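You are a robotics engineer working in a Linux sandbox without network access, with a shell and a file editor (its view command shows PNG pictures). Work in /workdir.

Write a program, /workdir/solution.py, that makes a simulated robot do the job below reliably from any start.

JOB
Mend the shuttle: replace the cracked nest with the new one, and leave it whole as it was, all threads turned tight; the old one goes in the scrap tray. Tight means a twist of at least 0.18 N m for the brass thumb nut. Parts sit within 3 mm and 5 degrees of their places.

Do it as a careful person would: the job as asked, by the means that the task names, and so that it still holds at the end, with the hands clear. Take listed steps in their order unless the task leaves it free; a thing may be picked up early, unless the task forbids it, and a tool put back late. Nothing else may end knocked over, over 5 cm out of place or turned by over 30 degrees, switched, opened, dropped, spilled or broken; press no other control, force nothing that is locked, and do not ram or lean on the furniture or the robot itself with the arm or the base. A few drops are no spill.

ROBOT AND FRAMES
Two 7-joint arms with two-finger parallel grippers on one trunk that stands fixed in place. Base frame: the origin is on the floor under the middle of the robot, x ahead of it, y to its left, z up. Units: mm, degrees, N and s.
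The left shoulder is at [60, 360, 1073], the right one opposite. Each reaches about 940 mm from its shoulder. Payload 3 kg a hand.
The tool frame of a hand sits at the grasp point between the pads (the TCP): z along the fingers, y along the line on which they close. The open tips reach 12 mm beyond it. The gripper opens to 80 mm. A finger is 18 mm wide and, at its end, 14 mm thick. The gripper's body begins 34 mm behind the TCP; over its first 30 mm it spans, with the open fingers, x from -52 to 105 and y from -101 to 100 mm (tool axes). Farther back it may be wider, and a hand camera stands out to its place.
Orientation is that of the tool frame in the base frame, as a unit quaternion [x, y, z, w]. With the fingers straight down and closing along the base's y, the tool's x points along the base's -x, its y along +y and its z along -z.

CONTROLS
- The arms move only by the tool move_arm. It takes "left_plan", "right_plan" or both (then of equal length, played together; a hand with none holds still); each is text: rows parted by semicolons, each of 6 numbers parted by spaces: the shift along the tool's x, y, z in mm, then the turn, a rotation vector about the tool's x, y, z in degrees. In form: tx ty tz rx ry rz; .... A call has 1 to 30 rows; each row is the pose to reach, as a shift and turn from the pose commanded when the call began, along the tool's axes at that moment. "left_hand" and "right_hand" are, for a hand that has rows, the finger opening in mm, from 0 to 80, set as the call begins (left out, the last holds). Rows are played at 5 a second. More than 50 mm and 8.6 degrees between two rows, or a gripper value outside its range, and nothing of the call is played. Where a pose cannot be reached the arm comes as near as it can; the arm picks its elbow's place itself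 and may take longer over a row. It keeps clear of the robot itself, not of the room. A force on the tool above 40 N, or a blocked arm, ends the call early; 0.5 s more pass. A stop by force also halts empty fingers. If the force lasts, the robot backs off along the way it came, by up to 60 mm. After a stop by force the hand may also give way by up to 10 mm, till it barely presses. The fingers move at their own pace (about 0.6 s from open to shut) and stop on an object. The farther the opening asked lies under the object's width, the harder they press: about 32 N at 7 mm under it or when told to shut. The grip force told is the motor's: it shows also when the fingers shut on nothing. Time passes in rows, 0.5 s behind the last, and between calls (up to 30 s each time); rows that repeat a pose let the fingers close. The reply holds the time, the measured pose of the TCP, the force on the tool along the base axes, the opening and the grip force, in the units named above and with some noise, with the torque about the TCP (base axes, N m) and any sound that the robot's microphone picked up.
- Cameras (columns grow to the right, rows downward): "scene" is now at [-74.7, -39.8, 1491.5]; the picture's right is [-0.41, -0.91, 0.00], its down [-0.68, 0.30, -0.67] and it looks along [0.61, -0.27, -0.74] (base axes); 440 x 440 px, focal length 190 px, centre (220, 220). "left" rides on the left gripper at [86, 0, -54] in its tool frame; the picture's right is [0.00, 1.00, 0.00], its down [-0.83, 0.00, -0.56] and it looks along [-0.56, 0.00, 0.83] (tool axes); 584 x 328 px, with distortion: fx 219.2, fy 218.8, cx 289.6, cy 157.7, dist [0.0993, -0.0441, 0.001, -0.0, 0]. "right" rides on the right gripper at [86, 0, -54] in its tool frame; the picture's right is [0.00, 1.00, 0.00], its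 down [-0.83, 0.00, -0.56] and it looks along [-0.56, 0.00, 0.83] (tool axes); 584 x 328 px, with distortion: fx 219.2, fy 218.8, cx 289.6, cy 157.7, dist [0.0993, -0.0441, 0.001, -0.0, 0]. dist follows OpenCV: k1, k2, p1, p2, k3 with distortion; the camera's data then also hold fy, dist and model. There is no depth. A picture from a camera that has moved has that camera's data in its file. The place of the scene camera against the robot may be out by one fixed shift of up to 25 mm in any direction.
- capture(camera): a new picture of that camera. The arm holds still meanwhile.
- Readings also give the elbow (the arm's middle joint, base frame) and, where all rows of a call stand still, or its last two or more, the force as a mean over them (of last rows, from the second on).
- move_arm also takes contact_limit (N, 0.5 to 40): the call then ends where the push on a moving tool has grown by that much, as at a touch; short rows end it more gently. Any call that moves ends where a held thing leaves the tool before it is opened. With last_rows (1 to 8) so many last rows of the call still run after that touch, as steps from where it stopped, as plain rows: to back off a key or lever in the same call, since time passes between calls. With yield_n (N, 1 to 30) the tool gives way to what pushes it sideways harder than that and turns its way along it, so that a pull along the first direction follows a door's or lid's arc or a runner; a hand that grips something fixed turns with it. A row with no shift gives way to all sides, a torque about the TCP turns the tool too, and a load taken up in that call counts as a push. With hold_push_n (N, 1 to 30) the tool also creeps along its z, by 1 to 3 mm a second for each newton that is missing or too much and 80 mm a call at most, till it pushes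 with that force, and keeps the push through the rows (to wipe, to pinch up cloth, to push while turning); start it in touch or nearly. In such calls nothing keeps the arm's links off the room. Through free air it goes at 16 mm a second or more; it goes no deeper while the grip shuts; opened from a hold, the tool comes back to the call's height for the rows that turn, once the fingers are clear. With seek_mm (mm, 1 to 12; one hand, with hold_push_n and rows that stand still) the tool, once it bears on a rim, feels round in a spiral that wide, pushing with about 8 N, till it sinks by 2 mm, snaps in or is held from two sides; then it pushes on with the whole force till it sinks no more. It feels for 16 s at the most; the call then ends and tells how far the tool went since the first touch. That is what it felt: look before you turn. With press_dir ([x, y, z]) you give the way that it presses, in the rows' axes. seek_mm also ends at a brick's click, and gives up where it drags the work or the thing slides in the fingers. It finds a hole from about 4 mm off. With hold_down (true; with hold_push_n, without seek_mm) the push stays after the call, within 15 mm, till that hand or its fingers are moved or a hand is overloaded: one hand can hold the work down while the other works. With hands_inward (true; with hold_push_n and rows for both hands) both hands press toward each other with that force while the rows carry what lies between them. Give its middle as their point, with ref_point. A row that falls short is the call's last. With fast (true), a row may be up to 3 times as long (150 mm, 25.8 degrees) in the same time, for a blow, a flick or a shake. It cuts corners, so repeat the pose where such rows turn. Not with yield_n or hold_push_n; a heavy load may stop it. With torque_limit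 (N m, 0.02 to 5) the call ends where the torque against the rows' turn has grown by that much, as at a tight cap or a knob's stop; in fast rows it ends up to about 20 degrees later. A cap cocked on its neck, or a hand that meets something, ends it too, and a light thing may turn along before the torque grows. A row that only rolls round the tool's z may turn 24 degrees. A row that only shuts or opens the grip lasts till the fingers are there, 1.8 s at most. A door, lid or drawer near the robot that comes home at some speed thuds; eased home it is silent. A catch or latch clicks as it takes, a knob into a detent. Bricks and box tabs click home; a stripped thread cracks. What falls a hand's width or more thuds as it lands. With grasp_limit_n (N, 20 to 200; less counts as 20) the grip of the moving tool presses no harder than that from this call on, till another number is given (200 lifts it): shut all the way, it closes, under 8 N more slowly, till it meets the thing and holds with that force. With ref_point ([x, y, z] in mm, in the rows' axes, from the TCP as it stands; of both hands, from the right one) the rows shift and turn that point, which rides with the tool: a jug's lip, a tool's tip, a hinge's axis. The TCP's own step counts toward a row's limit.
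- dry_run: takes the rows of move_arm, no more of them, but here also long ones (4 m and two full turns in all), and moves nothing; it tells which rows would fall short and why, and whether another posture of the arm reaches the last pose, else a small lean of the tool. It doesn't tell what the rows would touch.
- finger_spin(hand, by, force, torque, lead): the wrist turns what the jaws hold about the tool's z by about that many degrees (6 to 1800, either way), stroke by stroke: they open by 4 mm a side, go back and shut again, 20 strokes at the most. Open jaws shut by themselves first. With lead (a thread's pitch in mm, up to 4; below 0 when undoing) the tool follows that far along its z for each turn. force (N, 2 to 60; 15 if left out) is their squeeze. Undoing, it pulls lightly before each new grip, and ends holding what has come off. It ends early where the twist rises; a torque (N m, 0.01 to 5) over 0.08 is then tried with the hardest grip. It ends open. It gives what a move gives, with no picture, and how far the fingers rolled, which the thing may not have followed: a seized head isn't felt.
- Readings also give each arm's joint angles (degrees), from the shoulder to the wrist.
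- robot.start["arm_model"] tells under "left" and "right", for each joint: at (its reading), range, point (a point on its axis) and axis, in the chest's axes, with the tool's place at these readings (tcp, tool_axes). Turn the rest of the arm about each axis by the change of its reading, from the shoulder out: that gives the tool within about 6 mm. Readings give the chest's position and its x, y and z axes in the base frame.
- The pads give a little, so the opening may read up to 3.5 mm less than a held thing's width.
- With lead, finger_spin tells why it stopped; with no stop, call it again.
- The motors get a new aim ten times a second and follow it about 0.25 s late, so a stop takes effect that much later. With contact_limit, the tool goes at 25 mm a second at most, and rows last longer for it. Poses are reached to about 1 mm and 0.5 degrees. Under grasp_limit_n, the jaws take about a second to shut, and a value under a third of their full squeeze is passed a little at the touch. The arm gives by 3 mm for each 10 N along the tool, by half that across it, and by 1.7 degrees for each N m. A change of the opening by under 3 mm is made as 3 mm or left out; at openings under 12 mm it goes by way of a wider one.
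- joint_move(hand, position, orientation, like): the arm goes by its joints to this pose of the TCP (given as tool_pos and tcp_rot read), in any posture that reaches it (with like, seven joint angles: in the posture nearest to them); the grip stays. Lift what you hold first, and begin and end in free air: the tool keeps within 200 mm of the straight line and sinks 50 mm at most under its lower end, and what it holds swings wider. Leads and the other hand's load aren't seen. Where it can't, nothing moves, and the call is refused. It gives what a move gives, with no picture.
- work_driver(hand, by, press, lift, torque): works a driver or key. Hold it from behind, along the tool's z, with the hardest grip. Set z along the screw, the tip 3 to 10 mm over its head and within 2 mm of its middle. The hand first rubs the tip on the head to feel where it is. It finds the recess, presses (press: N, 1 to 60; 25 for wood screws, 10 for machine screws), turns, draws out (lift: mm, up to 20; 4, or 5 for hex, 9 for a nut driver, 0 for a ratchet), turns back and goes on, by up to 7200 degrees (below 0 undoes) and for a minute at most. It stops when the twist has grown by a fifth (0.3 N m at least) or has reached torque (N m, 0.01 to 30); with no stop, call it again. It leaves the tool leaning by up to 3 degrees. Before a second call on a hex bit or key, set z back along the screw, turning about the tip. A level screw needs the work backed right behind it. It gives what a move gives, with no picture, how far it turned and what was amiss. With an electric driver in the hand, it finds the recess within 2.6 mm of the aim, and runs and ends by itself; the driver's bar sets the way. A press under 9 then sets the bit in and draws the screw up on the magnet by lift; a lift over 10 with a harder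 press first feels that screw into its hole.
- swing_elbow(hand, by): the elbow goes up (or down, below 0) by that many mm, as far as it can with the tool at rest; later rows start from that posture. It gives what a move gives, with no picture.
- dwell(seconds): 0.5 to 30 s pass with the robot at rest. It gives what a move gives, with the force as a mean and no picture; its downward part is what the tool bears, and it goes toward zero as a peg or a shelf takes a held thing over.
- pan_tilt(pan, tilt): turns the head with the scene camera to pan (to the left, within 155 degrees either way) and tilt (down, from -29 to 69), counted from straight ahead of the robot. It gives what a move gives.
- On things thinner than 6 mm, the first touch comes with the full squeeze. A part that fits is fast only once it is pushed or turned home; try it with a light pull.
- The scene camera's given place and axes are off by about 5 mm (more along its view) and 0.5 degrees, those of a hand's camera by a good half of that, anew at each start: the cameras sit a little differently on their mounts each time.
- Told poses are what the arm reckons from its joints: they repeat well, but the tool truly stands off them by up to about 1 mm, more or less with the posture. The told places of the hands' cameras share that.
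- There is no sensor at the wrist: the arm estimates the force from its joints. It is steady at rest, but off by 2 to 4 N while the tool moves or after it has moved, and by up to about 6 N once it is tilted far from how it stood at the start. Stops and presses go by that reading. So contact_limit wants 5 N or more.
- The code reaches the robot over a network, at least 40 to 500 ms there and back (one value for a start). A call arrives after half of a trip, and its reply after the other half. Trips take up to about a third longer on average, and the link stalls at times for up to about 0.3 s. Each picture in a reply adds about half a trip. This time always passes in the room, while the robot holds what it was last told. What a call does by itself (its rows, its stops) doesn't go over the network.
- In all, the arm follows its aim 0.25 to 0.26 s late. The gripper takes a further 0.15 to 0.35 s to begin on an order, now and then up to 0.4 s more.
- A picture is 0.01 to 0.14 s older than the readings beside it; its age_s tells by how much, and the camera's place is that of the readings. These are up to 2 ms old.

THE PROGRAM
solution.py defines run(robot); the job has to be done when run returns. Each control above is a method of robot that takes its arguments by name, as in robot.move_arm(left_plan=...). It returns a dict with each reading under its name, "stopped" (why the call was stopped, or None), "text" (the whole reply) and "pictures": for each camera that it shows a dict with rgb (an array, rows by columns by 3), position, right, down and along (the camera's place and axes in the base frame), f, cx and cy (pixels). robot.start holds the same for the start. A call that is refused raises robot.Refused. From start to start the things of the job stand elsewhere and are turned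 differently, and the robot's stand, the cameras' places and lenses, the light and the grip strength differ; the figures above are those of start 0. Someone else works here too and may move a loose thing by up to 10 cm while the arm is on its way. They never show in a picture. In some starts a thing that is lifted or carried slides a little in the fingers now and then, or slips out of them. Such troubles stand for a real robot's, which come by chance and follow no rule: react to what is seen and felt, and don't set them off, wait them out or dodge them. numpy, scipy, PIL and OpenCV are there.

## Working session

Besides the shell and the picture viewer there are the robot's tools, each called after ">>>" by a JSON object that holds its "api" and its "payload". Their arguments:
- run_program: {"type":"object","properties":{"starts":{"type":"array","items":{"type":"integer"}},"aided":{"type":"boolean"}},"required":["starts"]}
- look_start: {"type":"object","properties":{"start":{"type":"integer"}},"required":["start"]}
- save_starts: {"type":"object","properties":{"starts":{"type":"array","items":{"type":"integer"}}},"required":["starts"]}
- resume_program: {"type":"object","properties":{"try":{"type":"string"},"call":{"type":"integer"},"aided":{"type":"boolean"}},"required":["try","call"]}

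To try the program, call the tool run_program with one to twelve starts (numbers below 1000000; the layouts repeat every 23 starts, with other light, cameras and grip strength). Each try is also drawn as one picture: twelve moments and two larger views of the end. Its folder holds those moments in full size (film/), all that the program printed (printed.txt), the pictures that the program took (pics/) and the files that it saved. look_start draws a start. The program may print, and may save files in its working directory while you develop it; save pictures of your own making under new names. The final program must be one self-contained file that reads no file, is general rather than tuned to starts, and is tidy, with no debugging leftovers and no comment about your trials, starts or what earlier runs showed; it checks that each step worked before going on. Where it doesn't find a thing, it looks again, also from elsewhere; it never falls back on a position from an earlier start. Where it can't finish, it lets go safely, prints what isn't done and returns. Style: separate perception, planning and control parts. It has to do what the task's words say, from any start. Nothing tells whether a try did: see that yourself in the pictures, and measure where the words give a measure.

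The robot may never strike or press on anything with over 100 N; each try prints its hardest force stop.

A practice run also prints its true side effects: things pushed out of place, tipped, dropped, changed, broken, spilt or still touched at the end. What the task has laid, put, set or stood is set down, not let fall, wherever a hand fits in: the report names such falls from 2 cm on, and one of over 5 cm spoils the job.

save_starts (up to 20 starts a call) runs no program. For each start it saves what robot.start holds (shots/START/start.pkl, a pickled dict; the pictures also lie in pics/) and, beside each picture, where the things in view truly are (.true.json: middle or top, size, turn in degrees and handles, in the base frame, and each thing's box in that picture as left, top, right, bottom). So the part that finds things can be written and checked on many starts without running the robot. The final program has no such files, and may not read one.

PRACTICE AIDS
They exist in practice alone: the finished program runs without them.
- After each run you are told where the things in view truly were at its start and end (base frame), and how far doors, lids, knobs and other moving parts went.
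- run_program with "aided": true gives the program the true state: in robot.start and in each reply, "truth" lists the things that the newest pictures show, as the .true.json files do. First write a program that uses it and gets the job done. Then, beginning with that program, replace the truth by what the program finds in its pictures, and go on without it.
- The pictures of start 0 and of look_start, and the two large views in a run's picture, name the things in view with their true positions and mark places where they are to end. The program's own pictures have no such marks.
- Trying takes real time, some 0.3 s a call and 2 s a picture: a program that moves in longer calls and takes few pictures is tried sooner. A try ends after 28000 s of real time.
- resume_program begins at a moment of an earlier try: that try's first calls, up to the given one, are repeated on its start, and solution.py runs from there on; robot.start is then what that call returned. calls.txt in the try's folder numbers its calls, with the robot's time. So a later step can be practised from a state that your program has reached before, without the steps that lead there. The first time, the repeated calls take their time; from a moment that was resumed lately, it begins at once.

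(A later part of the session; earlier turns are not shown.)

View /workdir/tmp/m0.png

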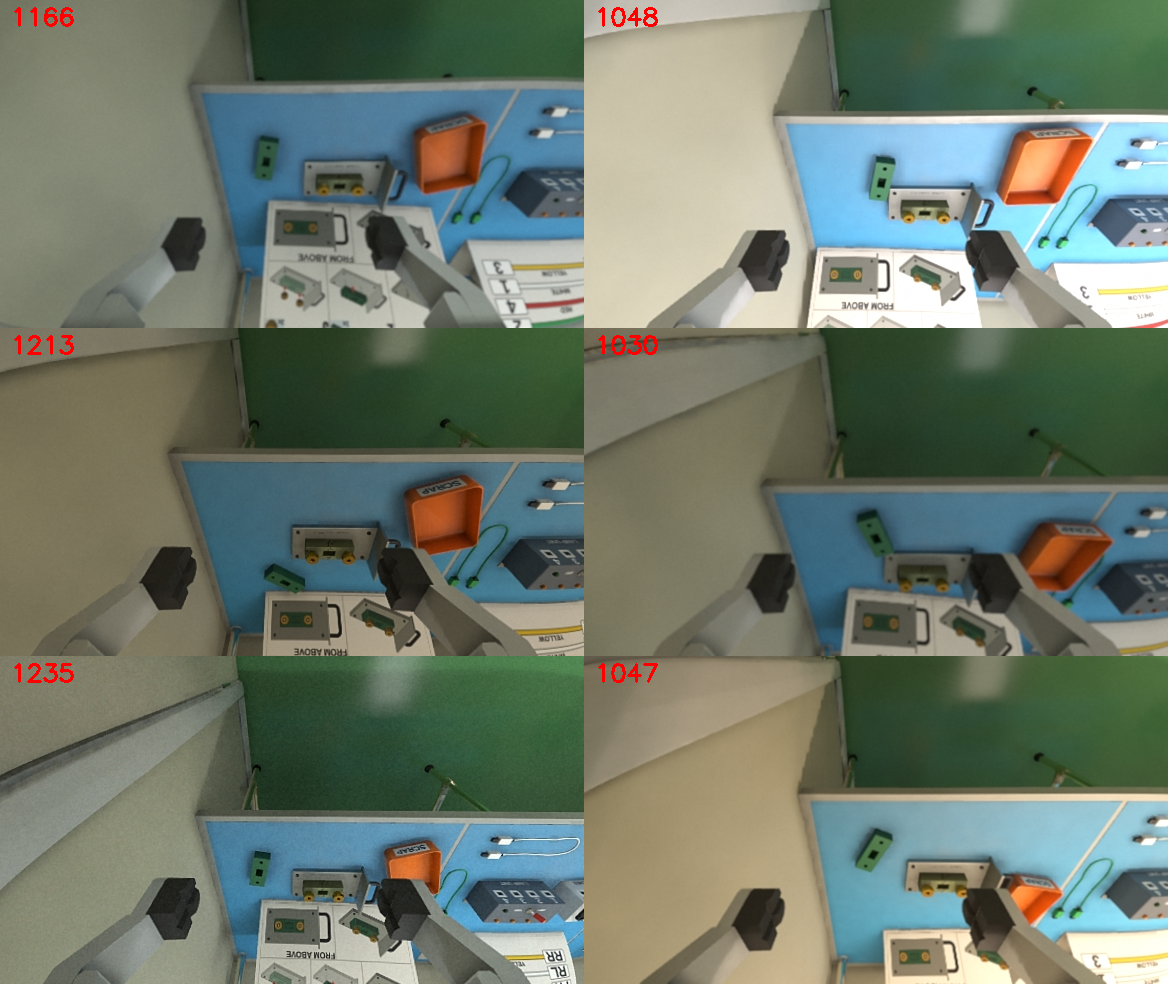

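>>> {"api": "run_program", "payload": {"starts": [1166,1048,1161,1213,1165,1030,1235,1047,1212,1232,1071,127], "aided": true}}

```text
start 1166: the program ran to its end; ended at 909 s after 474 calls; force stops 0; side effects: none; picture: runs/047_start1166/film.png
truly, at the start (base frame, mm): new nest middle [709.0, -411.0, 732.0], turned 169.0 degrees; brass thumb nut middle [770.0, -207.0, 765.0], turned -90.0 degrees; brass thumb nut middle [770.0, -283.0, 765.0], turned -90.0 degrees; cracked nest middle [770.0, -245.0, 744.0], turned -90.0 degrees; scrap tray top [700.0, -30.0, 724.0], turned -71.0 degrees; white plug middle [605.0, 142.0, 726.0], turned 180.0 degrees; white plug middle [651.0, 142.0, 726.0], turned -180.0 degrees; scrap tray middle [700.0, -30.0, 740.0], turned -71.0 degrees; white test lead middle [628.0, 259.0, 722.0]; power lever middle [772.0, 257.0, 811.0], turned to -22.0 degrees (shut -22.0, open 22.0); green test lead middle [791.0, 106.0, 722.0]
truly, at the end (base frame, mm): new nest middle [770.0, -245.0, 744.0], turned -89.0 degrees; brass thumb nut middle [770.0, -207.0, 765.0], turned 75.0 degrees; brass thumb nut middle [770.0, -283.0, 765.0], turned 26.0 degrees; cracked nest middle [711.0, -26.0, 736.0], turned 19.0 degrees; scrap tray top [700.0, -30.0, 724.0], turned -71.0 degrees; scrap tray middle [700.0, -30.0, 740.0], turned -71.0 degrees; white test lead middle [628.0, 259.0, 722.0]; leaflet middle [954.0, -210.0, 853.0], turned -93.0 degrees; white plug middle [605.0, 142.0, 726.0], turned 180.0 degrees; power lever middle [772.0, 257.0, 811.0], turned to -22.0 degrees (shut -22.0, open 22.0); white plug middle [651.0, 142.0, 726.0], turned -180.0 degrees; green test lead middle [791.0, 106.0, 722.0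]
truly, parts that move: power lever turns from -22 (shut) to 22 (open) degrees: -22 at the start, -22 to -22 on the way, -22 at the end
198s #99 Trouble: the second nut slipped out of the fingers
314s #160 Trouble: the first nut slipped out of the fingers
506s #253 Trouble: the second nut cannot be set down as it is held
543s #275 Trouble: the second nut cannot be set down as it is held
581s #298 Trouble: the second nut cannot be set down as it is held
618s #319 Trouble: the second nut cannot be set down as it is held
655s #340 Trouble: the second nut cannot be set down as it is held
693s #361 Trouble: the second nut cannot be set down as it is held
727s #381 Trouble: the second nut cannot be set down as it is held
909s #474 The shuttle is mended.

start 1048: the program ran to its end; ended at 536 s after 258 calls; force stops 0; side effects: none; picture: runs/047_start1048/film.png
truly, at the start (base frame, mm): new nest middle [691.0, -343.0, 732.0], turned 171.0 degrees; brass thumb nut middle [770.0, -207.0, 765.0], turned -90.0 degrees; brass thumb nut middle [770.0, -283.0, 765.0], turned -90.0 degrees; cracked nest middle [770.0, -245.0, 744.0], turned -90.0 degrees; scrap tray top [655.0, -38.0, 724.0], turned -86.0 degrees; white plug middle [605.0, 142.0, 726.0], turned 180.0 degrees; white plug middle [651.0, 142.0, 726.0], turned -180.0 degrees; scrap tray middle [655.0, -38.0, 740.0], turned -86.0 degrees; white test lead middle [628.0, 259.0, 722.0]; power lever middle [772.0, 257.0, 811.0], turned to -22.0 degrees (shut -22.0, open 22.0); green test lead middle [791.0, 106.0, 722.0]
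truly, at the end (base frame, mm): new nest middle [770.0, -245.0, 744.0], turned -90.0 degrees; brass thumb nut middle [770.0, -207.0, 765.0], turned 82.0 degrees; brass thumb nut middle [770.0, -283.0, 765.0], turned 82.0 degrees; cracked nest middle [654.0, -38.0, 736.0], turned -176.0 degrees; scrap tray top [655.0, -38.0, 724.0], turned -86.0 degrees; scrap tray middle [655.0, -38.0, 740.0], turned -86.0 degrees; white test lead middle [628.0, 259.0, 722.0]; white plug middle [605.0, 142.0, 726.0], turned 180.0 degrees; power lever middle [772.0, 257.0, 811.0], turned to -22.0 degrees (shut -22.0, open 22.0); white plug middle [651.0, 142.0, 726.0], turned -180.0 degrees; green test lead middle [791.0, 106.0, 722.0]
truly, parts that move: power lever turns from -22 (shut) to 22 (open) degrees: -22 at the start, -22 to -22 on the way, -22 at the end
536s #258 The shuttle is mended.

start 1161: the program ran to its end; ended at 732 s after 344 calls; force stops 0; side effects: none; picture: runs/047_start1161/film.png
truly, at the start (base frame, mm): new nest middle [696.0, -390.0, 732.0], turned 49.0 degrees; brass thumb nut middle [770.0, -207.0, 765.0], turned -90.0 degrees; brass thumb nut middle [770.0, -283.0, 765.0], turned -90.0 degrees; cracked nest middle [770.0, -245.0, 744.0], turned -90.0 degrees; scrap tray top [796.0, -29.0, 724.0], turned -115.0 degrees; white plug middle [651.0, 142.0, 726.0], turned -180.0 degrees; scrap tray middle [796.0, -29.0, 740.0], turned -115.0 degrees; white plug middle [605.0, 142.0, 726.0], turned 180.0 degrees; green test lead middle [791.0, 106.0, 722.0]; power lever middle [772.0, 257.0, 811.0], turned to -22.0 degrees (shut -22.0, open 22.0); green plug middle [908.0, 83.0, 726.0], turned -90.0 degrees; white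 test lead middle [628.0, 259.0, 722.0]; green plug middle [908.0, 129.0, 726.0], turned -90.0 degrees
truly, at the end (base frame, mm): new nest middle [770.0, -245.0, 744.0], turned 90.0 degrees; brass thumb nut middle [770.0, -207.0, 765.0], turned 94.0 degrees; brass thumb nut middle [770.0, -283.0, 765.0], turned 22.0 degrees; cracked nest middle [786.0, -25.0, 736.0], turned 155.0 degrees; scrap tray top [796.0, -29.0, 724.0], turned -115.0 degrees; scrap tray middle [796.0, -29.0, 740.0], turned -115.0 degrees; white test lead middle [628.0, 259.0, 722.0]; white plug middle [605.0, 142.0, 726.0], turned 180.0 degrees; power lever middle [772.0, 257.0, 811.0], turned to -22.0 degrees (shut -22.0, open 22.0); white plug middle [651.0, 142.0, 726.0], turned -180.0 degrees; green test lead middle [791.0, 106.0, 722.0]
truly, parts that move: power lever turns from -22 (shut) to 22 (open) degrees: -22 at the start, -22 to -22 on the way, -22 at the end
259s #114 Trouble: the old nest cannot be set down as it is held
297s #134 Trouble: the old nest cannot be set down as it is held
336s #154 Trouble: the old nest cannot be set down as it is held
566s #266 Trouble: the second nut slipped out of the fingers
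682s #315 Trouble: the arm fell short of its aim
732s #344 The shuttle is mended.

start 1213: the program ran to its end; ended at 650 s after 299 calls; force stops 0; side effects: none; picture: runs/047_start1213/film.png
truly, at the start (base frame, mm): new nest middle [900.0, -343.0, 732.0], turned -128.0 degrees; brass thumb nut middle [770.0, -207.0, 765.0], turned -90.0 degrees; brass thumb nut middle [770.0, -283.0, 765.0], turned -90.0 degrees; cracked nest middle [770.0, -245.0, 744.0], turned -90.0 degrees; scrap tray top [678.0, -37.0, 724.0], turned -69.0 degrees; white plug middle [605.0, 142.0, 726.0], turned 180.0 degrees; white plug middle [651.0, 142.0, 726.0], turned -180.0 degrees; scrap tray middle [678.0, -37.0, 740.0], turned -69.0 degrees; white test lead middle [628.0, 259.0, 722.0]; power lever middle [772.0, 257.0, 811.0], turned to -22.0 degrees (shut -22.0, open 22.0); green test lead middle [791.0, 106.0, 722.0]
truly, at the end (base frame, mm): new nest middle [770.0, -245.0, 744.0], turned -90.0 degrees; brass thumb nut middle [770.0, -207.0, 765.0], turned 93.0 degrees; brass thumb nut middle [770.0, -283.0, 765.0], turned 16.0 degrees; cracked nest middle [668.0, -41.0, 736.0], turned -158.0 degrees; scrap tray top [678.0, -37.0, 724.0], turned -69.0 degrees; scrap tray middle [678.0, -37.0, 740.0], turned -69.0 degrees; white test lead middle [628.0, 259.0, 722.0]; white plug middle [605.0, 142.0, 726.0], turned 180.0 degrees; power lever middle [772.0, 257.0, 811.0], turned to -22.0 degrees (shut -22.0, open 22.0); white plug middle [651.0, 142.0, 726.0], turned -180.0 degrees; green test lead middle [791.0, 106.0, 722.0]
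truly, parts that move: power lever turns from -22 (shut) to 22 (open) degrees: -22 at the start, -22 to -22 on the way, -22 at the end
356s #167 Trouble: the first nut has moved
650s #299 The shuttle is mended.

start 1165: the program ran to its end; ended at 532 s after 265 calls; force stops 1, the hardest at 40 N; side effects: none; picture: runs/047_start1165/film.png
truly, at the start (base frame, mm): new nest middle [878.0, -218.0, 732.0], turned 40.0 degrees; brass thumb nut middle [770.0, -207.0, 765.0], turned -90.0 degrees; brass thumb nut middle [770.0, -283.0, 765.0], turned -90.0 degrees; cracked nest middle [770.0, -245.0, 744.0], turned -90.0 degrees; scrap tray top [732.0, -29.0, 724.0], turned -52.0 degrees; white plug middle [605.0, 142.0, 726.0], turned 180.0 degrees; power lever middle [772.0, 257.0, 811.0], turned to -22.0 degrees (shut -22.0, open 22.0); white plug middle [651.0, 142.0, 726.0], turned -180.0 degrees; white test lead middle [628.0, 259.0, 722.0]; scrap tray middle [732.0, -29.0, 740.0], turned -52.0 degrees; green test lead middle [791.0, 106.0, 722.0]
truly, at the end (base frame, mm): new nest middle [770.0, -245.0, 744.0], turned 90.0 degrees; brass thumb nut middle [770.0, -207.0, 765.0], turned 30.0 degrees; brass thumb nut middle [770.0, -283.0, 765.0], turned 23.0 degrees; cracked nest middle [731.0, -30.0, 736.0], turned -142.0 degrees; scrap tray top [732.0, -29.0, 724.0], turned -52.0 degrees; scrap tray middle [732.0, -29.0, 740.0], turned -52.0 degrees; white test lead middle [628.0, 259.0, 722.0]; power lever middle [772.0, 257.0, 811.0], turned to -22.0 degrees (shut -22.0, open 22.0); white plug middle [605.0, 142.0, 726.0], turned 180.0 degrees; white plug middle [651.0, 142.0, 726.0], turned -180.0 degrees; green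 test lead middle [791.0, 106.0, 722.0]
truly, parts that move: power lever turns from -22 (shut) to 22 (open) degrees: -22 at the start, -22 to -22 on the way, -22 at the end
532s #265 The shuttle is mended.

start 1030: the program ran to its end; ended at 503 s after 262 calls; force stops 0; side effects: none; picture: runs/047_start1030/film.png
truly, at the start (base frame, mm): new nest middle [658.0, -394.0, 732.0], turned 20.0 degrees; brass thumb nut middle [770.0, -257.0, 765.0], turned -90.0 degrees; brass thumb nut middle [770.0, -333.0, 765.0], turned -90.0 degrees; cracked nest middle [770.0, -295.0, 744.0], turned -90.0 degrees; scrap tray top [712.0, -42.0, 724.0], turned -94.0 degrees; scrap tray middle [712.0, -42.0, 740.0], turned -94.0 degrees; white plug middle [651.0, 92.0, 726.0], turned -180.0 degrees; power lever middle [772.0, 207.0, 811.0], turned to -22.0 degrees (shut -22.0, open 22.0); white plug middle [605.0, 92.0, 726.0], turned 180.0 degrees; green test lead middle [791.0, 56.0, 722.0]; white test lead middle [628.0, 209.0, 722.0]; green plug middle [908.0, 33.0, 726.0], turned -90.0 degrees; green plug middle [908.0, 79.0, 726.0], turned -90.0 degrees
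truly, at the end (base frame, mm): new nest middle [770.0, -295.0, 744.0], turned 90.0 degrees; brass thumb nut middle [770.0, -257.0, 765.0], turned 105.0 degrees; brass thumb nut middle [770.0, -333.0, 765.0], turned 78.0 degrees; cracked nest middle [712.0, -42.0, 736.0], turned 176.0 degrees; scrap tray top [712.0, -42.0, 724.0], turned -94.0 degrees; scrap tray middle [712.0, -42.0, 740.0], turned -94.0 degrees; white test lead middle [628.0, 209.0, 722.0]; white plug middle [651.0, 92.0, 726.0], turned -180.0 degrees; white plug middle [605.0, 92.0, 726.0], turned 180.0 degrees; power lever middle [772.0, 207.0, 811.0], turned to -22.0 degrees (shut -22.0, open 22.0); green test lead middle [791.0, 56.0, 722.0]; leaflet middle [979.0, -267.0, 853.0], turned -98.0 degrees; green plug middle [908.0, 33.0, 726.0], turned -90.0 degrees
truly, parts that move: power lever turns from -22 (shut) to 22 (open) degrees: -22 at the start, -22 to -22 on the way, -22 at the end
503s #262 The shuttle is mended.

start 1235: the program ran to its end; ended at 575 s after 270 calls; force stops 0; side effects: none; picture: runs/047_start1235/film.png
truly, at the start (base frame, mm): new nest middle [709.0, -411.0, 732.0], turned 169.0 degrees; brass thumb nut middle [770.0, -207.0, 765.0], turned -90.0 degrees; brass thumb nut middle [770.0, -283.0, 765.0], turned -90.0 degrees; cracked nest middle [770.0, -245.0, 744.0], turned -90.0 degrees; scrap tray top [700.0, -30.0, 724.0], turned -71.0 degrees; white plug middle [605.0, 142.0, 726.0], turned 180.0 degrees; white plug middle [651.0, 142.0, 726.0], turned -180.0 degrees; scrap tray middle [700.0, -30.0, 740.0], turned -71.0 degrees; white test lead middle [628.0, 259.0, 722.0]; power lever middle [772.0, 257.0, 811.0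], turned to -22.0 degrees (shut -22.0, open 22.0); green test lead middle [791.0, 106.0, 722.0]
truly, at the end (base frame, mm): new nest middle [770.0, -245.0, 744.0], turned -90.0 degrees; brass thumb nut middle [770.0, -207.0, 765.0], turned 158.0 degrees; brass thumb nut middle [770.0, -283.0, 765.0], turned 22.0 degrees; cracked nest middle [700.0, -30.0, 736.0], turned -161.0 degrees; scrap tray top [700.0, -30.0, 724.0], turned -71.0 degrees; scrap tray middle [700.0, -30.0, 740.0], turned -71.0 degrees; white test lead middle [628.0, 259.0, 722.0]; leaflet middle [954.0, -210.0, 853.0], turned -93.0 degrees; white plug middle [605.0, 142.0, 726.0], turned 180.0 degrees; power lever middle [772.0, 257.0, 811.0], turned to -22.0 degrees (shut -22.0, open 22.0); white plug middle [651.0, 142.0, 726.0], turned -180.0 degrees; green test lead middle [791.0, 106.0, 722.0]
truly, parts that move: power lever turns from -22 (shut) to 22 (open) degrees: -22 at the start, -22 to -22 on the way, -22 at the end
426s #203 Trouble: the second nut is not where it was
574s #270 The shuttle is mended.

start 1047: the program ran to its end; ended at 626 s after 338 calls; force stops 0; side effects: none; picture: runs/047_start1047/film.png
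truly, at the start (base frame, mm): new nest middle [684.0, -404.0, 732.0], turned 154.0 degrees; brass thumb nut middle [770.0, -207.0, 765.0], turned -90.0 degrees; brass thumb nut middle [770.0, -283.0, 765.0], turned -90.0 degrees; cracked nest middle [770.0, -245.0, 744.0], turned -90.0 degrees; scrap tray top [845.0, -47.0, 724.0], turned -101.0 degrees; white plug middle [605.0, 142.0, 726.0], turned 180.0 degrees; white plug middle [651.0, 142.0, 726.0], turned -180.0 degrees; white test lead middle [628.0, 259.0, 722.0]; power lever middle [772.0, 257.0, 811.0], turned to -22.0 degrees (shut -22.0, open 22.0); green test lead middle [791.0, 106.0, 722.0]
truly, at the end (base frame, mm): new nest middle [770.0, -245.0, 744.0], turned -90.0 degrees; brass thumb nut middle [770.0, -207.0, 765.0], turned 23.0 degrees; brass thumb nut middle [770.0, -283.0, 765.0], turned -36.0 degrees; cracked nest middle [834.0, -45.0, 736.0], turned 169.0 degrees; scrap tray top [845.0, -47.0, 724.0], turned -101.0 degrees; white test lead middle [628.0, 259.0, 722.0]; scrap tray middle [845.0, -47.0, 740.0], turned -101.0 degrees; white plug middle [605.0, 142.0, 726.0], turned 180.0 degrees; power lever middle [772.0, 257.0, 811.0], turned to -22.0 degrees (shut -22.0, open 22.0); white plug middle [651.0, 142.0, 726.0], turned -180.0 degrees; green test lead middle [791.0, 106.0, 722.0]
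truly, parts that move: power lever turns from -22 (shut) to 22 (open) degrees: -22 at the start, -22 to -22 on the way, -22 at the end
287s #157 Trouble: the first nut slipped out of the fingers
340s #178 Trouble: the first nut slipped out of the fingers
626s #338 The shuttle is mended.

start 1212: the program ran to its end; ended at 483 s after 267 calls; force stops 0; side effects: none; picture: runs/047_start1212/film.png
truly, at the start (base frame, mm): new nest middle [709.0, -411.0, 732.0], turned 169.0 degrees; brass thumb nut middle [770.0, -207.0, 765.0], turned -90.0 degrees; brass thumb nut middle [770.0, -283.0, 765.0], turned -90.0 degrees; cracked nest middle [770.0, -245.0, 744.0], turned -90.0 degrees; scrap tray top [700.0, -30.0, 724.0], turned -71.0 degrees; white plug middle [605.0, 142.0, 726.0], turned 180.0 degrees; white plug middle [651.0, 142.0, 726.0], turned -180.0 degrees; scrap tray middle [700.0, -30.0, 740.0], turned -71.0 degrees; white test lead middle [628.0, 259.0, 722.0]; power lever middle [772.0, 257.0, 811.0], turned to -22.0 degrees (shut -22.0, open 22.0); green test lead middle [791.0, 106.0, 722.0]
truly, at the end (base frame, mm): new nest middle [770.0, -245.0, 744.0], turned -90.0 degrees; brass thumb nut middle [770.0, -207.0, 765.0], turned 21.0 degrees; brass thumb nut middle [770.0, -283.0, 765.0], turned 36.0 degrees; cracked nest middle [709.0, -27.0, 736.0], turned -161.0 degrees; scrap tray top [700.0, -30.0, 724.0], turned -71.0 degrees; scrap tray middle [700.0, -30.0, 740.0], turned -71.0 degrees; white test lead middle [628.0, 259.0, 722.0]; leaflet middle [954.0, -210.0, 853.0], turned -93.0 degrees; white plug middle [605.0, 142.0, 726.0], turned 180.0 degrees; power lever middle [772.0, 257.0, 811.0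], turned to -22.0 degrees (shut -22.0, open 22.0); white plug middle [651.0, 142.0, 726.0], turned -180.0 degrees; green test lead middle [791.0, 106.0, 722.0]
truly, parts that move: power lever turns from -22 (shut) to 22 (open) degrees: -22 at the start, -22 to -22 on the way, -22 at the end
482s #267 The shuttle is mended.

start 1232: the program ran to its end; ended at 517 s after 265 calls; force stops 0; side effects: none; picture: runs/047_start1232/film.png
truly, at the start (base frame, mm): new nest middle [691.0, -343.0, 732.0], turned 171.0 degrees; brass thumb nut middle [770.0, -207.0, 765.0], turned -90.0 degrees; brass thumb nut middle [770.0, -283.0, 765.0], turned -90.0 degrees; cracked nest middle [770.0, -245.0, 744.0], turned -90.0 degrees; scrap tray top [655.0, -38.0, 724.0], turned -86.0 degrees; white plug middle [605.0, 142.0, 726.0], turned 180.0 degrees; white plug middle [651.0, 142.0, 726.0], turned -180.0 degrees; scrap tray middle [655.0, -38.0, 740.0], turned -86.0 degrees; white test lead middle [628.0, 259.0, 722.0]; power lever middle [772.0, 257.0, 811.0], turned to -22.0 degrees (shut -22.0, open 22.0); green test lead middle [791.0, 106.0, 722.0]
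truly, at the end (base frame, mm): new nest middle [770.0, -245.0, 744.0], turned -89.0 degrees; brass thumb nut middle [770.0, -207.0, 765.0], turned 73.0 degrees; brass thumb nut middle [770.0, -283.0, 765.0], turned 79.0 degrees; cracked nest middle [654.0, -37.0, 736.0], turned -176.0 degrees; scrap tray top [655.0, -38.0, 724.0], turned -86.0 degrees; scrap tray middle [655.0, -38.0, 740.0], turned -86.0 degrees; white test lead middle [628.0, 259.0, 722.0]; white plug middle [605.0, 142.0, 726.0], turned 180.0 degrees; power lever middle [772.0, 257.0, 811.0], turned to -22.0 degrees (shut -22.0, open 22.0); white plug middle [651.0, 142.0, 726.0], turned -180.0 degrees; green test lead middle [791.0, 106.0, 722.0]
truly, parts that move: power lever turns from -22 (shut) to 22 (open) degrees: -22 at the start, -22 to -22 on the way, -22 at the end
517s #265 The shuttle is mended.

start 1071: the program ran to its end; ended at 505 s after 263 calls; force stops 0; side effects: none; picture: runs/047_start1071/film.png
truly, at the start (base frame, mm): new nest middle [691.0, -343.0, 732.0], turned 171.0 degrees; brass thumb nut middle [770.0, -207.0, 765.0], turned -90.0 degrees; brass thumb nut middle [770.0, -283.0, 765.0], turned -90.0 degrees; cracked nest middle [770.0, -245.0, 744.0], turned -90.0 degrees; scrap tray top [655.0, -38.0, 724.0], turned -86.0 degrees; white plug middle [605.0, 142.0, 726.0], turned 180.0 degrees; scrap tray middle [655.0, -38.0, 740.0], turned -86.0 degrees; white plug middle [651.0, 142.0, 726.0], turned -180.0 degrees
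truly, at the end (base frame, mm): new nest middle [770.0, -245.0, 744.0], turned -90.0 degrees; brass thumb nut middle [770.0, -207.0, 765.0], turned 77.0 degrees; brass thumb nut middle [770.0, -283.0, 765.0], turned 78.0 degrees; cracked nest middle [652.0, -30.0, 736.0], turned -176.0 degrees; scrap tray top [655.0, -33.0, 724.0], turned -86.0 degrees; scrap tray middle [655.0, -33.0, 740.0], turned -86.0 degrees; white test lead middle [628.0, 259.0, 722.0]; white plug middle [605.0, 142.0, 726.0], turned 180.0 degrees; power lever middle [772.0, 257.0, 811.0], turned to -22.0 degrees (shut -22.0, open 22.0); white plug middle [651.0, 142.0, 726.0], turned -180.0 degrees; green test lead middle [791.0, 106.0, 722.0]
truly, parts that move: power lever turns from -22 (shut) to 22 (open) degrees: -22 at the start, -22 to -22 on the way, -22 at the end
505s #263 The shuttle is mended.

start 127: the program ran to its end; ended at 522 s after 278 calls; force stops 1, the hardest at 40 N; side effects: none; picture: runs/047_start127/film.png
truly, at the start (base frame, mm): new nest middle [684.0, -404.0, 732.0], turned 154.0 degrees; brass thumb nut middle [770.0, -207.0, 765.0], turned -90.0 degrees; brass thumb nut middle [770.0, -283.0, 765.0], turned -90.0 degrees; cracked nest middle [770.0, -245.0, 744.0], turned -90.0 degrees; scrap tray top [845.0, -47.0, 724.0], turned -101.0 degrees; white plug middle [605.0, 142.0, 726.0], turned 180.0 degrees; white plug middle [651.0, 142.0, 726.0], turned -180.0 degrees
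truly, at the end (base frame, mm): new nest middle [770.0, -245.0, 744.0], turned -90.0 degrees; brass thumb nut middle [770.0, -207.0, 765.0], turned 80.0 degrees; brass thumb nut middle [770.0, -283.0, 765.0], turned 22.0 degrees; cracked nest middle [835.0, -45.0, 736.0], turned 169.0 degrees; scrap tray top [845.0, -47.0, 724.0], turned -101.0 degrees; scrap tray middle [845.0, -47.0, 740.0], turned -101.0 degrees; white test lead middle [628.0, 259.0, 722.0]; white plug middle [605.0, 142.0, 726.0], turned 180.0 degrees; power lever middle [772.0, 257.0, 811.0], turned to -22.0 degrees (shut -22.0, open 22.0); white plug middle [651.0, 142.0, 726.0], turned -180.0 degrees; green test lead middle [791.0, 106.0, 722.0]
truly, parts that move: power lever turns from -22 (shut) to 22 (open) degrees: -22 at the start, -22 to -22 on the way, -22 at the end
522s #278 The shuttle is mended.
```

```bash
cd /workdir && cat dev/lg.sh; dev/lg.sh 047_start1166 225 300 230
```

```text
#!/bin/bash
# usage: lg.sh run from to [width]
awk -v a=$2 -v b=$3 '{n=substr($2,2)+0} n>=a && n<=b' /workdir/runs/$1/log.txt | sed -E 's/ +/ /g; s/j3,4 \[[^]]*\] ey [-0-9.]+//; s/\([0-9.]+s\)//; s/stopped in row ([0-9]+) \(right hand\):/STOP r\1/; s/; the commanded.*//; s/ERR tray \[[^]]*\]//; s/move_ plan=/m/' | cut -c1-${4:-190}
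 459.6 #225 m10 torque_limit=0.3 -> [ 770. -283.7 771.8] [-100.4 0. -0. ] w 26.8 g 43.9 F [-1.8, -1.6, -0.1] Tz 0.11  
 462.8 #226 m11 hand=39.0 -> [ 770. -282.4 772.3] [120.5 -0.3 -0. ] w 38.9 g 0.1 F [0.6, -0.1, -0.7] Tz -0.09  
 464.3 #227 m2 hand=0.0 -> [ 770.1 -282.9 771.4] [119.7 -0.4 0. ] w 26.6 g 44.2 F [1.5, 0.2, 0.0] Tz 0.02  
 466.9 #228 m10 torque_limit=0.3 -> [ 769.9 -282.8 771.1] [-23.3 0.1 -0.1] w 26.6 g 43.8 F [2.5, 2.8, 2.4] Tz 0.32  STOP r8 the torque grew by the amount asked
 466.9 #228 NIP_UP first nut -100 120
 468.9 #229 m5 hand=39.0 -> [ 769.6 -283.4 771.3] [58.7 0.2 0.1] w 38.5 g 0.0 F [1.0, 1.3, 3.3] Tz -0.03  
 469.9 #230 m2 hand=0.0 -> [ 770. -283.6 771.4] [58.1 -0.2 -0. ] w 26.4 g 43.9 F [-0.4, 0.7, 2.1] Tz 0.12  
 471.3 #231 m4 torque_limit=0.54 -> [ 770.2 -283.1 771.6] [-37.5 -0.3 -0.1] w 26.6 g 43.9 F [1.7, -2.3, 1.9] Tz 0.54  
 473.1 #232 m5 hand=39.0 -> [ 770.1 -282.9 770.5] [58.6 -0.2 -0. ] w 38.5 g 0.1 F [0.6, 1.3, 3.2] Tz 0.15  
 474.6 #233 m2 hand=0.0 -> [ 769.8 -283.3 770.8] [57.6 -0.3 0. ] w 26.4 g 44.0 F [2.8, 2.3, 2.2] Tz -0.04  
 475.7 #234 m8 torque_limit=0.21 -> [ 769.9 -283.2 770.9] [56.9 -0.2 -0. ] w 26.4 g 43.7 F [-1.2, 3.0, 0.6] Tz 0.06  STOP r3 the torque grew by the amount asked
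 476.9 #235 m2 hand=39.0 -> [ 770.3 -283.2 771.3] [58.4 -0.2 -0. ] w 38.5 g 0.1 F [-0.4, 2.3, 2.0] Tz 0.08  
 478.4 #236 m2 hand=0.0 -> [ 770.1 -283.2 771.1] [58.4 -0.2 -0. ] w 26.4 g 44.6 F [-0.6, 2.3, 2.0] Tz 0.06  
 480.0 #237 m4 torque_limit=0.54 -> [ 770.3 -283.2 771. ] [-37.6 0. -0. ] w 26.4 g 43.7 F [3.2, 0.3, 1.0] Tz 0.42  
 482.0 #238 m5 hand=39.0 -> [ 769.9 -282.7 771.5] [58.6 0. 0.3] w 39.4 g 0.1 F [0.6, -0.7, 1.7] Tz 0.08  
 483.6 #239 m2 hand=0.0 -> [ 770. -283.2 771.3] [57.7 -0.1 0.2] w 26.4 g 43.8 F [0.4, -0.8, 0.0] Tz 0.22  
 484.6 #240 m8 torque_limit=0.21 -> [ 770.1 -283. 771.4] [57.3 -0. -0. ] w 26.4 g 44.5 F [-3.1, -0.4, 1.5] Tz 0.04  STOP r2 the torque grew by the amount asked
 485.8 #241 m1 hand=38.4 -> [ 770.1 -283. 771.3] [57.4 -0. -0. ] w 38.5 g 0.0 F [-1.0, -0.6, 0.0] Tz 0.05  
 488.2 #242 m1 contact_limit=15 -> [ 769.6 -283.1 815.8] [57.4 -0. -0. ] w 38.5 g 0.1 F [0.4, -0.6, 0.7] Tz 0.03  
 488.2 #243 . observe shuttle 0.81 [ 769.9 -245.3 720.2] h90.0 t0.0, orange 0.88, olive 0.95, brass 0.83  ERR old nest [-0. 1.7 0.1] 
 488.2 #243 . gauge first nut -0.0 
 488.2 #243 START_THREAD second nut
 488.2 #243 PICK_UP second nut
 488.2 #243 . grasp None 
 488.2 #243 . grasp second nut [ 660.5 -189.6 739.8] [ -8.4 -20. -0. ] off [2.1 0. 5.6] op 37 
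 492.0 #244 m12 hand=37.0 -> [ 660.7 -189.9 794.6] [ -8.3 -20.1 -0.2] w 38.5 g 0.1 F [0.1, -0.7, -0.5] Tz 0.09  
 492.0 #245 . observe orange 0.93, olive 0.84, brass 0.91  
 492.0 #245 . grasp None 
 492.0 #245 . grasp second nut [ 661.2 -190.2 739.8] [ -8.6 -20. 0. ] off [2.1 0. 5.6] op 37 
 493.3 #246 m1 hand=37.0 -> [ 661.8 -190.3 794.5] [ -8.6 -20.1 -0.1] w 38.5 g 0.0 F [-1.2, -1.1, 2.0] Tz -0.01  
 496.1 #247 m2 contact_limit=8 -> [ 661. -190.5 739.4] [ -8.6 -20.1 -0.1] w 38.5 g 0.0 F [0.9, 0.8, 1.8] Tz 0.01  
 496.1 #248 . observe brass 0.81  
 497.8 #249 m2 hand=0.0 -> [ 661.1 -190.5 739.6] [ -8.6 -20. 0.4] w 26.4 g 44.6 F [0.5, 0.6, 2.1] Tz 0.08  
 500.6 #250 m2 contact_limit=15 -> [ 660.8 -190.7 794.7] [ -8.6 -20. 0.4] w 26.4 g 43.5 F [0.8, 1.8, 0.6] Tz 0.05  
 500.6 #251 . in_hand 0.79 [ 2.3 -0.1 5.3] axis [ 53. 0. -21.7] 
 500.6 #251 . observe orange 0.92, olive 0.81  
 500.6 #251 SET_ASIDE
 500.6 #251 SET_DOWN
 506.1 #252 m20 -> [ 637.7 -190.8 783.7] [-89.8 47.7 -0.3] w 26.4 g 44.1 F [2.0, -1.0, 3.3] Tz 0.22  
 506.1 #253 . in_hand 0.72 [ 0.2 -0.2 7.7] axis [56.9 0. -7.1] 
 506.1 #253 . observe orange 0.96, olive 0.93  ERR second nut [-0.8 -0.9 -2.8] 
 506.1 #253 PRINT Trouble: the second nut cannot be set down as it is held
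 506.1 #253 BACK_OFF
 509.2 #254 m9 contact_limit=12 -> [ 638.3 -190.8 802.2] [-89.7 47.6 -0.2] w 26.4 g 43.8 F [1.0, 0.1, 0.0] Tz 0.07  
 509.2 #254 START_THREAD second nut
 509.2 #254 SET_ASIDE
 509.2 #254 SET_DOWN
 514.1 #255 m20 -> [ 636.7 -184.4 789.5] [ 0.1 -7.2 0. ] w 26.4 g 44.1 F [0.5, -0.7, 1.2] Tz 0.17  
 514.1 #256 . in_hand 0.83 [ 3.3 -0.1 4. ] axis [ 55. 0. -16.] 
 514.1 #256 . observe orange 0.86, olive 0.89  ERR second nut [-1.1 0.2 1.7] 
 516.0 #257 m3 -> [ 639.8 -185. 786.7] [ -0.1 -15.9 -0.1] w 26.4 g 43.8 F [0.1, 0.5, -0.4] Tz 0.13  
 516.0 #258 . in_hand 0.82 [ 2.4 -0.1 5.3] axis [ 53.1 0. -21.5] 
 516.0 #258 . observe orange 0.87, olive 0.89  
 517.6 #259 m2 -> [ 638. -185.4 787. ] [ -0. -22.1 -0.2] w 26.4 g 44.4 F [-1.5, 1.9, 0.8] Tz 0.06  
 517.6 #260 . in_hand 0.77 [ 1.9 -0.1 5.7] axis [ 53.3 0. -21. ] 
 517.6 #260 . observe orange 0.91, olive 0.91  
 519.3 #261 m1 -> [ 637.3 -185. 788.2] [ 0. -21.6 0.2] w 26.4 g 44.1 F [0.1, -0.4, -0.1] Tz 0.24  
 522.8 #262 m16 contact_limit=6 -> [ 637.4 -185.1 739.8] [ 0. -21.6 0.2] w 26.4 g 44.1 F [-0.6, 1.8, 4.3] Tz 0.06  STOP r7 the force on the tool changed by as much as was asked
 522.8 #262 . touch_down 0.1 
 524.0 #263 m1 hand=38.4 -> [ 637.4 -185.1 739.8] [ 0. -21.6 0.2] w 38.5 g 0.1 F [-1.0, 1.7, 4.6] Tz 0.06  
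 526.8 #264 m2 contact_limit=15 -> [ 637.8 -184.7 794.4] [ 0. -21.6 0.2] w 38.5 g 0.0 F [-0.5, 1.1, -0.4] Tz 0.13  
 526.8 #265 . observe orange 0.86, olive 0.92, brass 0.86  
 526.8 #265 PICK_UP second nut
 526.8 #265 . grasp None 
 526.8 #265 . grasp second nut [ 638. -187.4 742.8] [ -0.6 -20. -0. ] off [3.1 0. 8.5] op 44 
 528.9 #266 m2 hand=44.0 -> [ 638.5 -188.1 798.4] [ -0.5 -19.9 -0.3] w 44.4 g 0.1 F [-0.1, 1.4, 1.7] Tz 0.19  
 528.9 #267 . observe orange 0.85, olive 0.92, brass 0.92  
 528.9 #267 . grasp None 
 528.9 #267 . grasp second nut [ 638.1 -187.5 738.3] [ 1.3 -20. -0. ] off [1.5 0. 4.2] op 44 
 530.2 #268 m1 hand=44.0 -> [ 638.6 -186.6 792.6] [ 1.2 -19.9 -0.2] w 44.4 g 0.1 F [0.5, -0.8, 1.4] Tz 0.09  
 533.0 #269 m2 contact_limit=8 -> [ 637.8 -187.8 738.6] [ 1.2 -19.9 -0.2] w 44.4 g 0.0 F [-1.0, 0.9, 4.3] Tz 0.13  
 533.0 #270 . observe orange 0.89, brass 0.82  
 534.8 #271 m2 hand=0.0 -> [ 637.7 -187.8 738.4] [ 1.2 -19.9 -0.2] w 26.4 g 44.1 F [-0.1, 1.8, 5.3] Tz 0.07  
 537.7 #272 m2 contact_limit=15 -> [ 637.4 -188.1 792.6] [ 1.2 -19.9 -0.2] w 26.4 g 44.1 F [-0.6, 0.2, 0.6] Tz 0.05  
 537.7 #273 . in_hand 0.85 [ 1.3 -0.1 5. ] axis [ 53.3 -0.1 -21.1] 
 537.7 #273 . observe orange 0.87, olive 0.87  
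 537.7 #273 SET_ASIDE
 537.7 #273 SET_DOWN
 543.0 #274 m18 -> [ 640.9 -188.5 784.4] [-60.7 48.2 0.6] w 26.4 g 44.2 F [3.3, 0.6, 1.7] Tz 0.53  
 543.0 #275 . in_hand 0.74 [-0.3 -0.2 6.7] axis [57.2 -0. -4. ] 
 543.0 #275 . observe orange 0.87, olive 0.91  ERR second nut [ 0.1 -1.1 -2.7] 
 543.0 #275 PRINT Trouble: the second nut cannot be set down as it is held
 543.0 #275 BACK_OFF
 546.0 #276 m8 contact_limit=12 -> [ 640.6 -188.6 800.5] [-60.7 48.2 0.6] w 26.4 g 43.9 F [-0.7, 2.1, 1.5] Tz 0.28  
 546.0 #276 SET_ASIDE
 546.0 #276 SET_DOWN
 550.0 #277 m16 -> [ 637. -184.3 789.2] [ 0. -4. 0.2] w 26.4 g 44.2 F [1.4, 0.9, 2.1] Tz 0.12  
 550.0 #278 . in_hand 0.82 [ 2.9 -0.1 3.3] axis [ 55.1 -0. -15.6] 
 550.0 #278 . observe orange 0.88, olive 0.91  
 552.0 #279 m3 -> [ 639.5 -185.1 786. ] [ -0.2 -15.6 -0.3] w 26.4 g 43.9 F [-1.4, 0.2, 1.7] Tz 0.18  
 552.0 #280 . in_hand 0.75 [1.8 0. 4.5] axis [ 53.4 0. -20.7] 
 552.0 #280 . observe orange 0.88, olive 0.89  
 553.7 #281 m2 -> [ 638.4 -185.3 786.5] [ -0.1 -21.3 0.1] w 26.4 g 43.9 F [-0.9, 0.3, -0.9] Tz 0.06  
 553.7 #282 . in_hand 0.82 [ 1. -0.1 5.2] axis [ 53.7 -0. -19.9] 
 553.7 #282 . observe orange 0.90, olive 0.91  
 555.5 #283 m1 -> [ 636.5 -185.2 786.7] [ -0.2 -20.5 -0.3] w 26.4 g 43.7 F [-0.3, -0.4, -0.3] Tz -0.04  
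 559.1 #284 m16 contact_limit=6 -> [ 637.1 -185. 738.5] [ -0.2 -20.5 -0.3] w 26.4 g 44.1 F [1.0, 0.2, 3.5] Tz 0.06  STOP r8 the force on the tool changed by as much as was asked
 559.1 #284 . touch_down -0.5 
 560.3 #285 m1 hand=38.4 -> [ 637.1 -185.1 738.5] [ -0.2 -20.5 -0.3] w 38.5 g 0.1 F [1.3, 0.6, 3.5] Tz 0.06  
 563.1 #286 m2 contact_limit=15 -> [ 636.6 -185.4 792.9] [ -0.2 -20.5 -0.3] w 38.5 g 0.0 F [0.6, 0.1, 0.4] Tz -0.09  
 563.1 #287 . observe orange 0.86, olive 0.92, brass 0.91  
 563.1 #287 START_THREAD second nut
 563.1 #287 PICK_UP second nut
 563.1 #287 . grasp None 
 563.1 #287 . grasp second nut [ 637.4 -184.9 742.8] [ 0. -20. -0.] off [3.1 0. 8.5] op 44 
 564.8 #288 m2 hand=44.0 -> [ 637.5 -184.3 798.3] [ 0.4 -19.7 0.5] w 43.6 g 0.0 F [-1.3, -0.2, 0.1] Tz -0.01  
 564.8 #289 . observe orange 0.85, olive 0.92, brass 0.93  
 564.8 #289 . grasp None 
 564.8 #289 . grasp second nut [ 637.3 -184.8 742.8] [ -0.5 -20. -0. ] off [3.1 0. 8.5] op 44 
 566.0 #290 m1 hand=44.0 -> [ 637.3 -184.4 798. ] [ -0.2 -19.9 -0. ] w 43.6 g 0.1 F [-0.8, 1.3, 0.3] Tz -0.04  
 568.8 #291 m2 contact_limit=8 -> [ 637.3 -185.3 742.3] [ -0.2 -19.9 -0. ] w 43.6 g 0.0 F [-0.5, 0.1, 4.3] Tz 0.1  
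 568.8 #292 . anywhere brass 0.65 [ 623.6 -185.5 734.5] h-118.8 t54.0 
 568.8 #292 . observe orange 0.97, brass 0.79  
 571.4 #293 m2 hand=0.0 -> [ 637.3 -185.2 742.3] [ -0.2 -19.9 -0. ] w 26.4 g 43.5 F [-0.4, 0.1, 4.3] Tz 0.04  
 574.2 #294 m2 contact_limit=15 -> [ 637.6 -185.2 796.9] [ -0.2 -19.9 -0. ] w 26.4 g 43.9 F [0.0, 0.9, -0.8] Tz 0.01  
 574.2 #295 . in_hand 0.87 [ 2.7 -0.1 8.6] axis [ 54. -0. -19.1] 
 574.2 #295 . observe orange 0.85, olive 0.90  
 574.2 #295 SET_ASIDE
 574.2 #295 SET_DOWN
 579.7 #296 m20 -> [ 637.4 -192.2 787. ] [-85.5 47.1 -0.5] w 26.4 g 44.3 F [2.3, 0.1, 2.4] Tz 0.36  
 580.8 #297 m2 -> [ 638.3 -193.9 785.5] [-89.9 50.2 0.1] w 26.4 g 43.6 F [0.4, 1.7, 3.2] Tz 0.25  
 580.8 #298 . in_hand 0.77 [ 1.8 -0. 9.8] axis [56.9 -0. -6.3] 
 580.8 #298 . observe orange 0.94, olive 0.92  ERR second nut [-0. -0.8 -1.9] 
 580.8 #298 PRINT Trouble: the second nut cannot be set down as it is held
 580.8 #298 BACK_OFF
 583.7 #299 m8 contact_limit=12 -> [ 638.3 -193.6 801. ] [-89.9 50.2 0.1] w 26.4 g 44.0 F [2.4, 1.8, 0.1] Tz 0.44  
 583.7 #299 START_THREAD second nut
 583.7 #299 SET_ASIDE
 583.7 #299 SET_DOWN
 588.6 #300 m20 -> [ 638.4 -184.4 792.6] [-0.2 -6.1 0.3] w 26.4 g 44.1 F [-0.2, -1.3, -0.3] Tz 0.05  
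```

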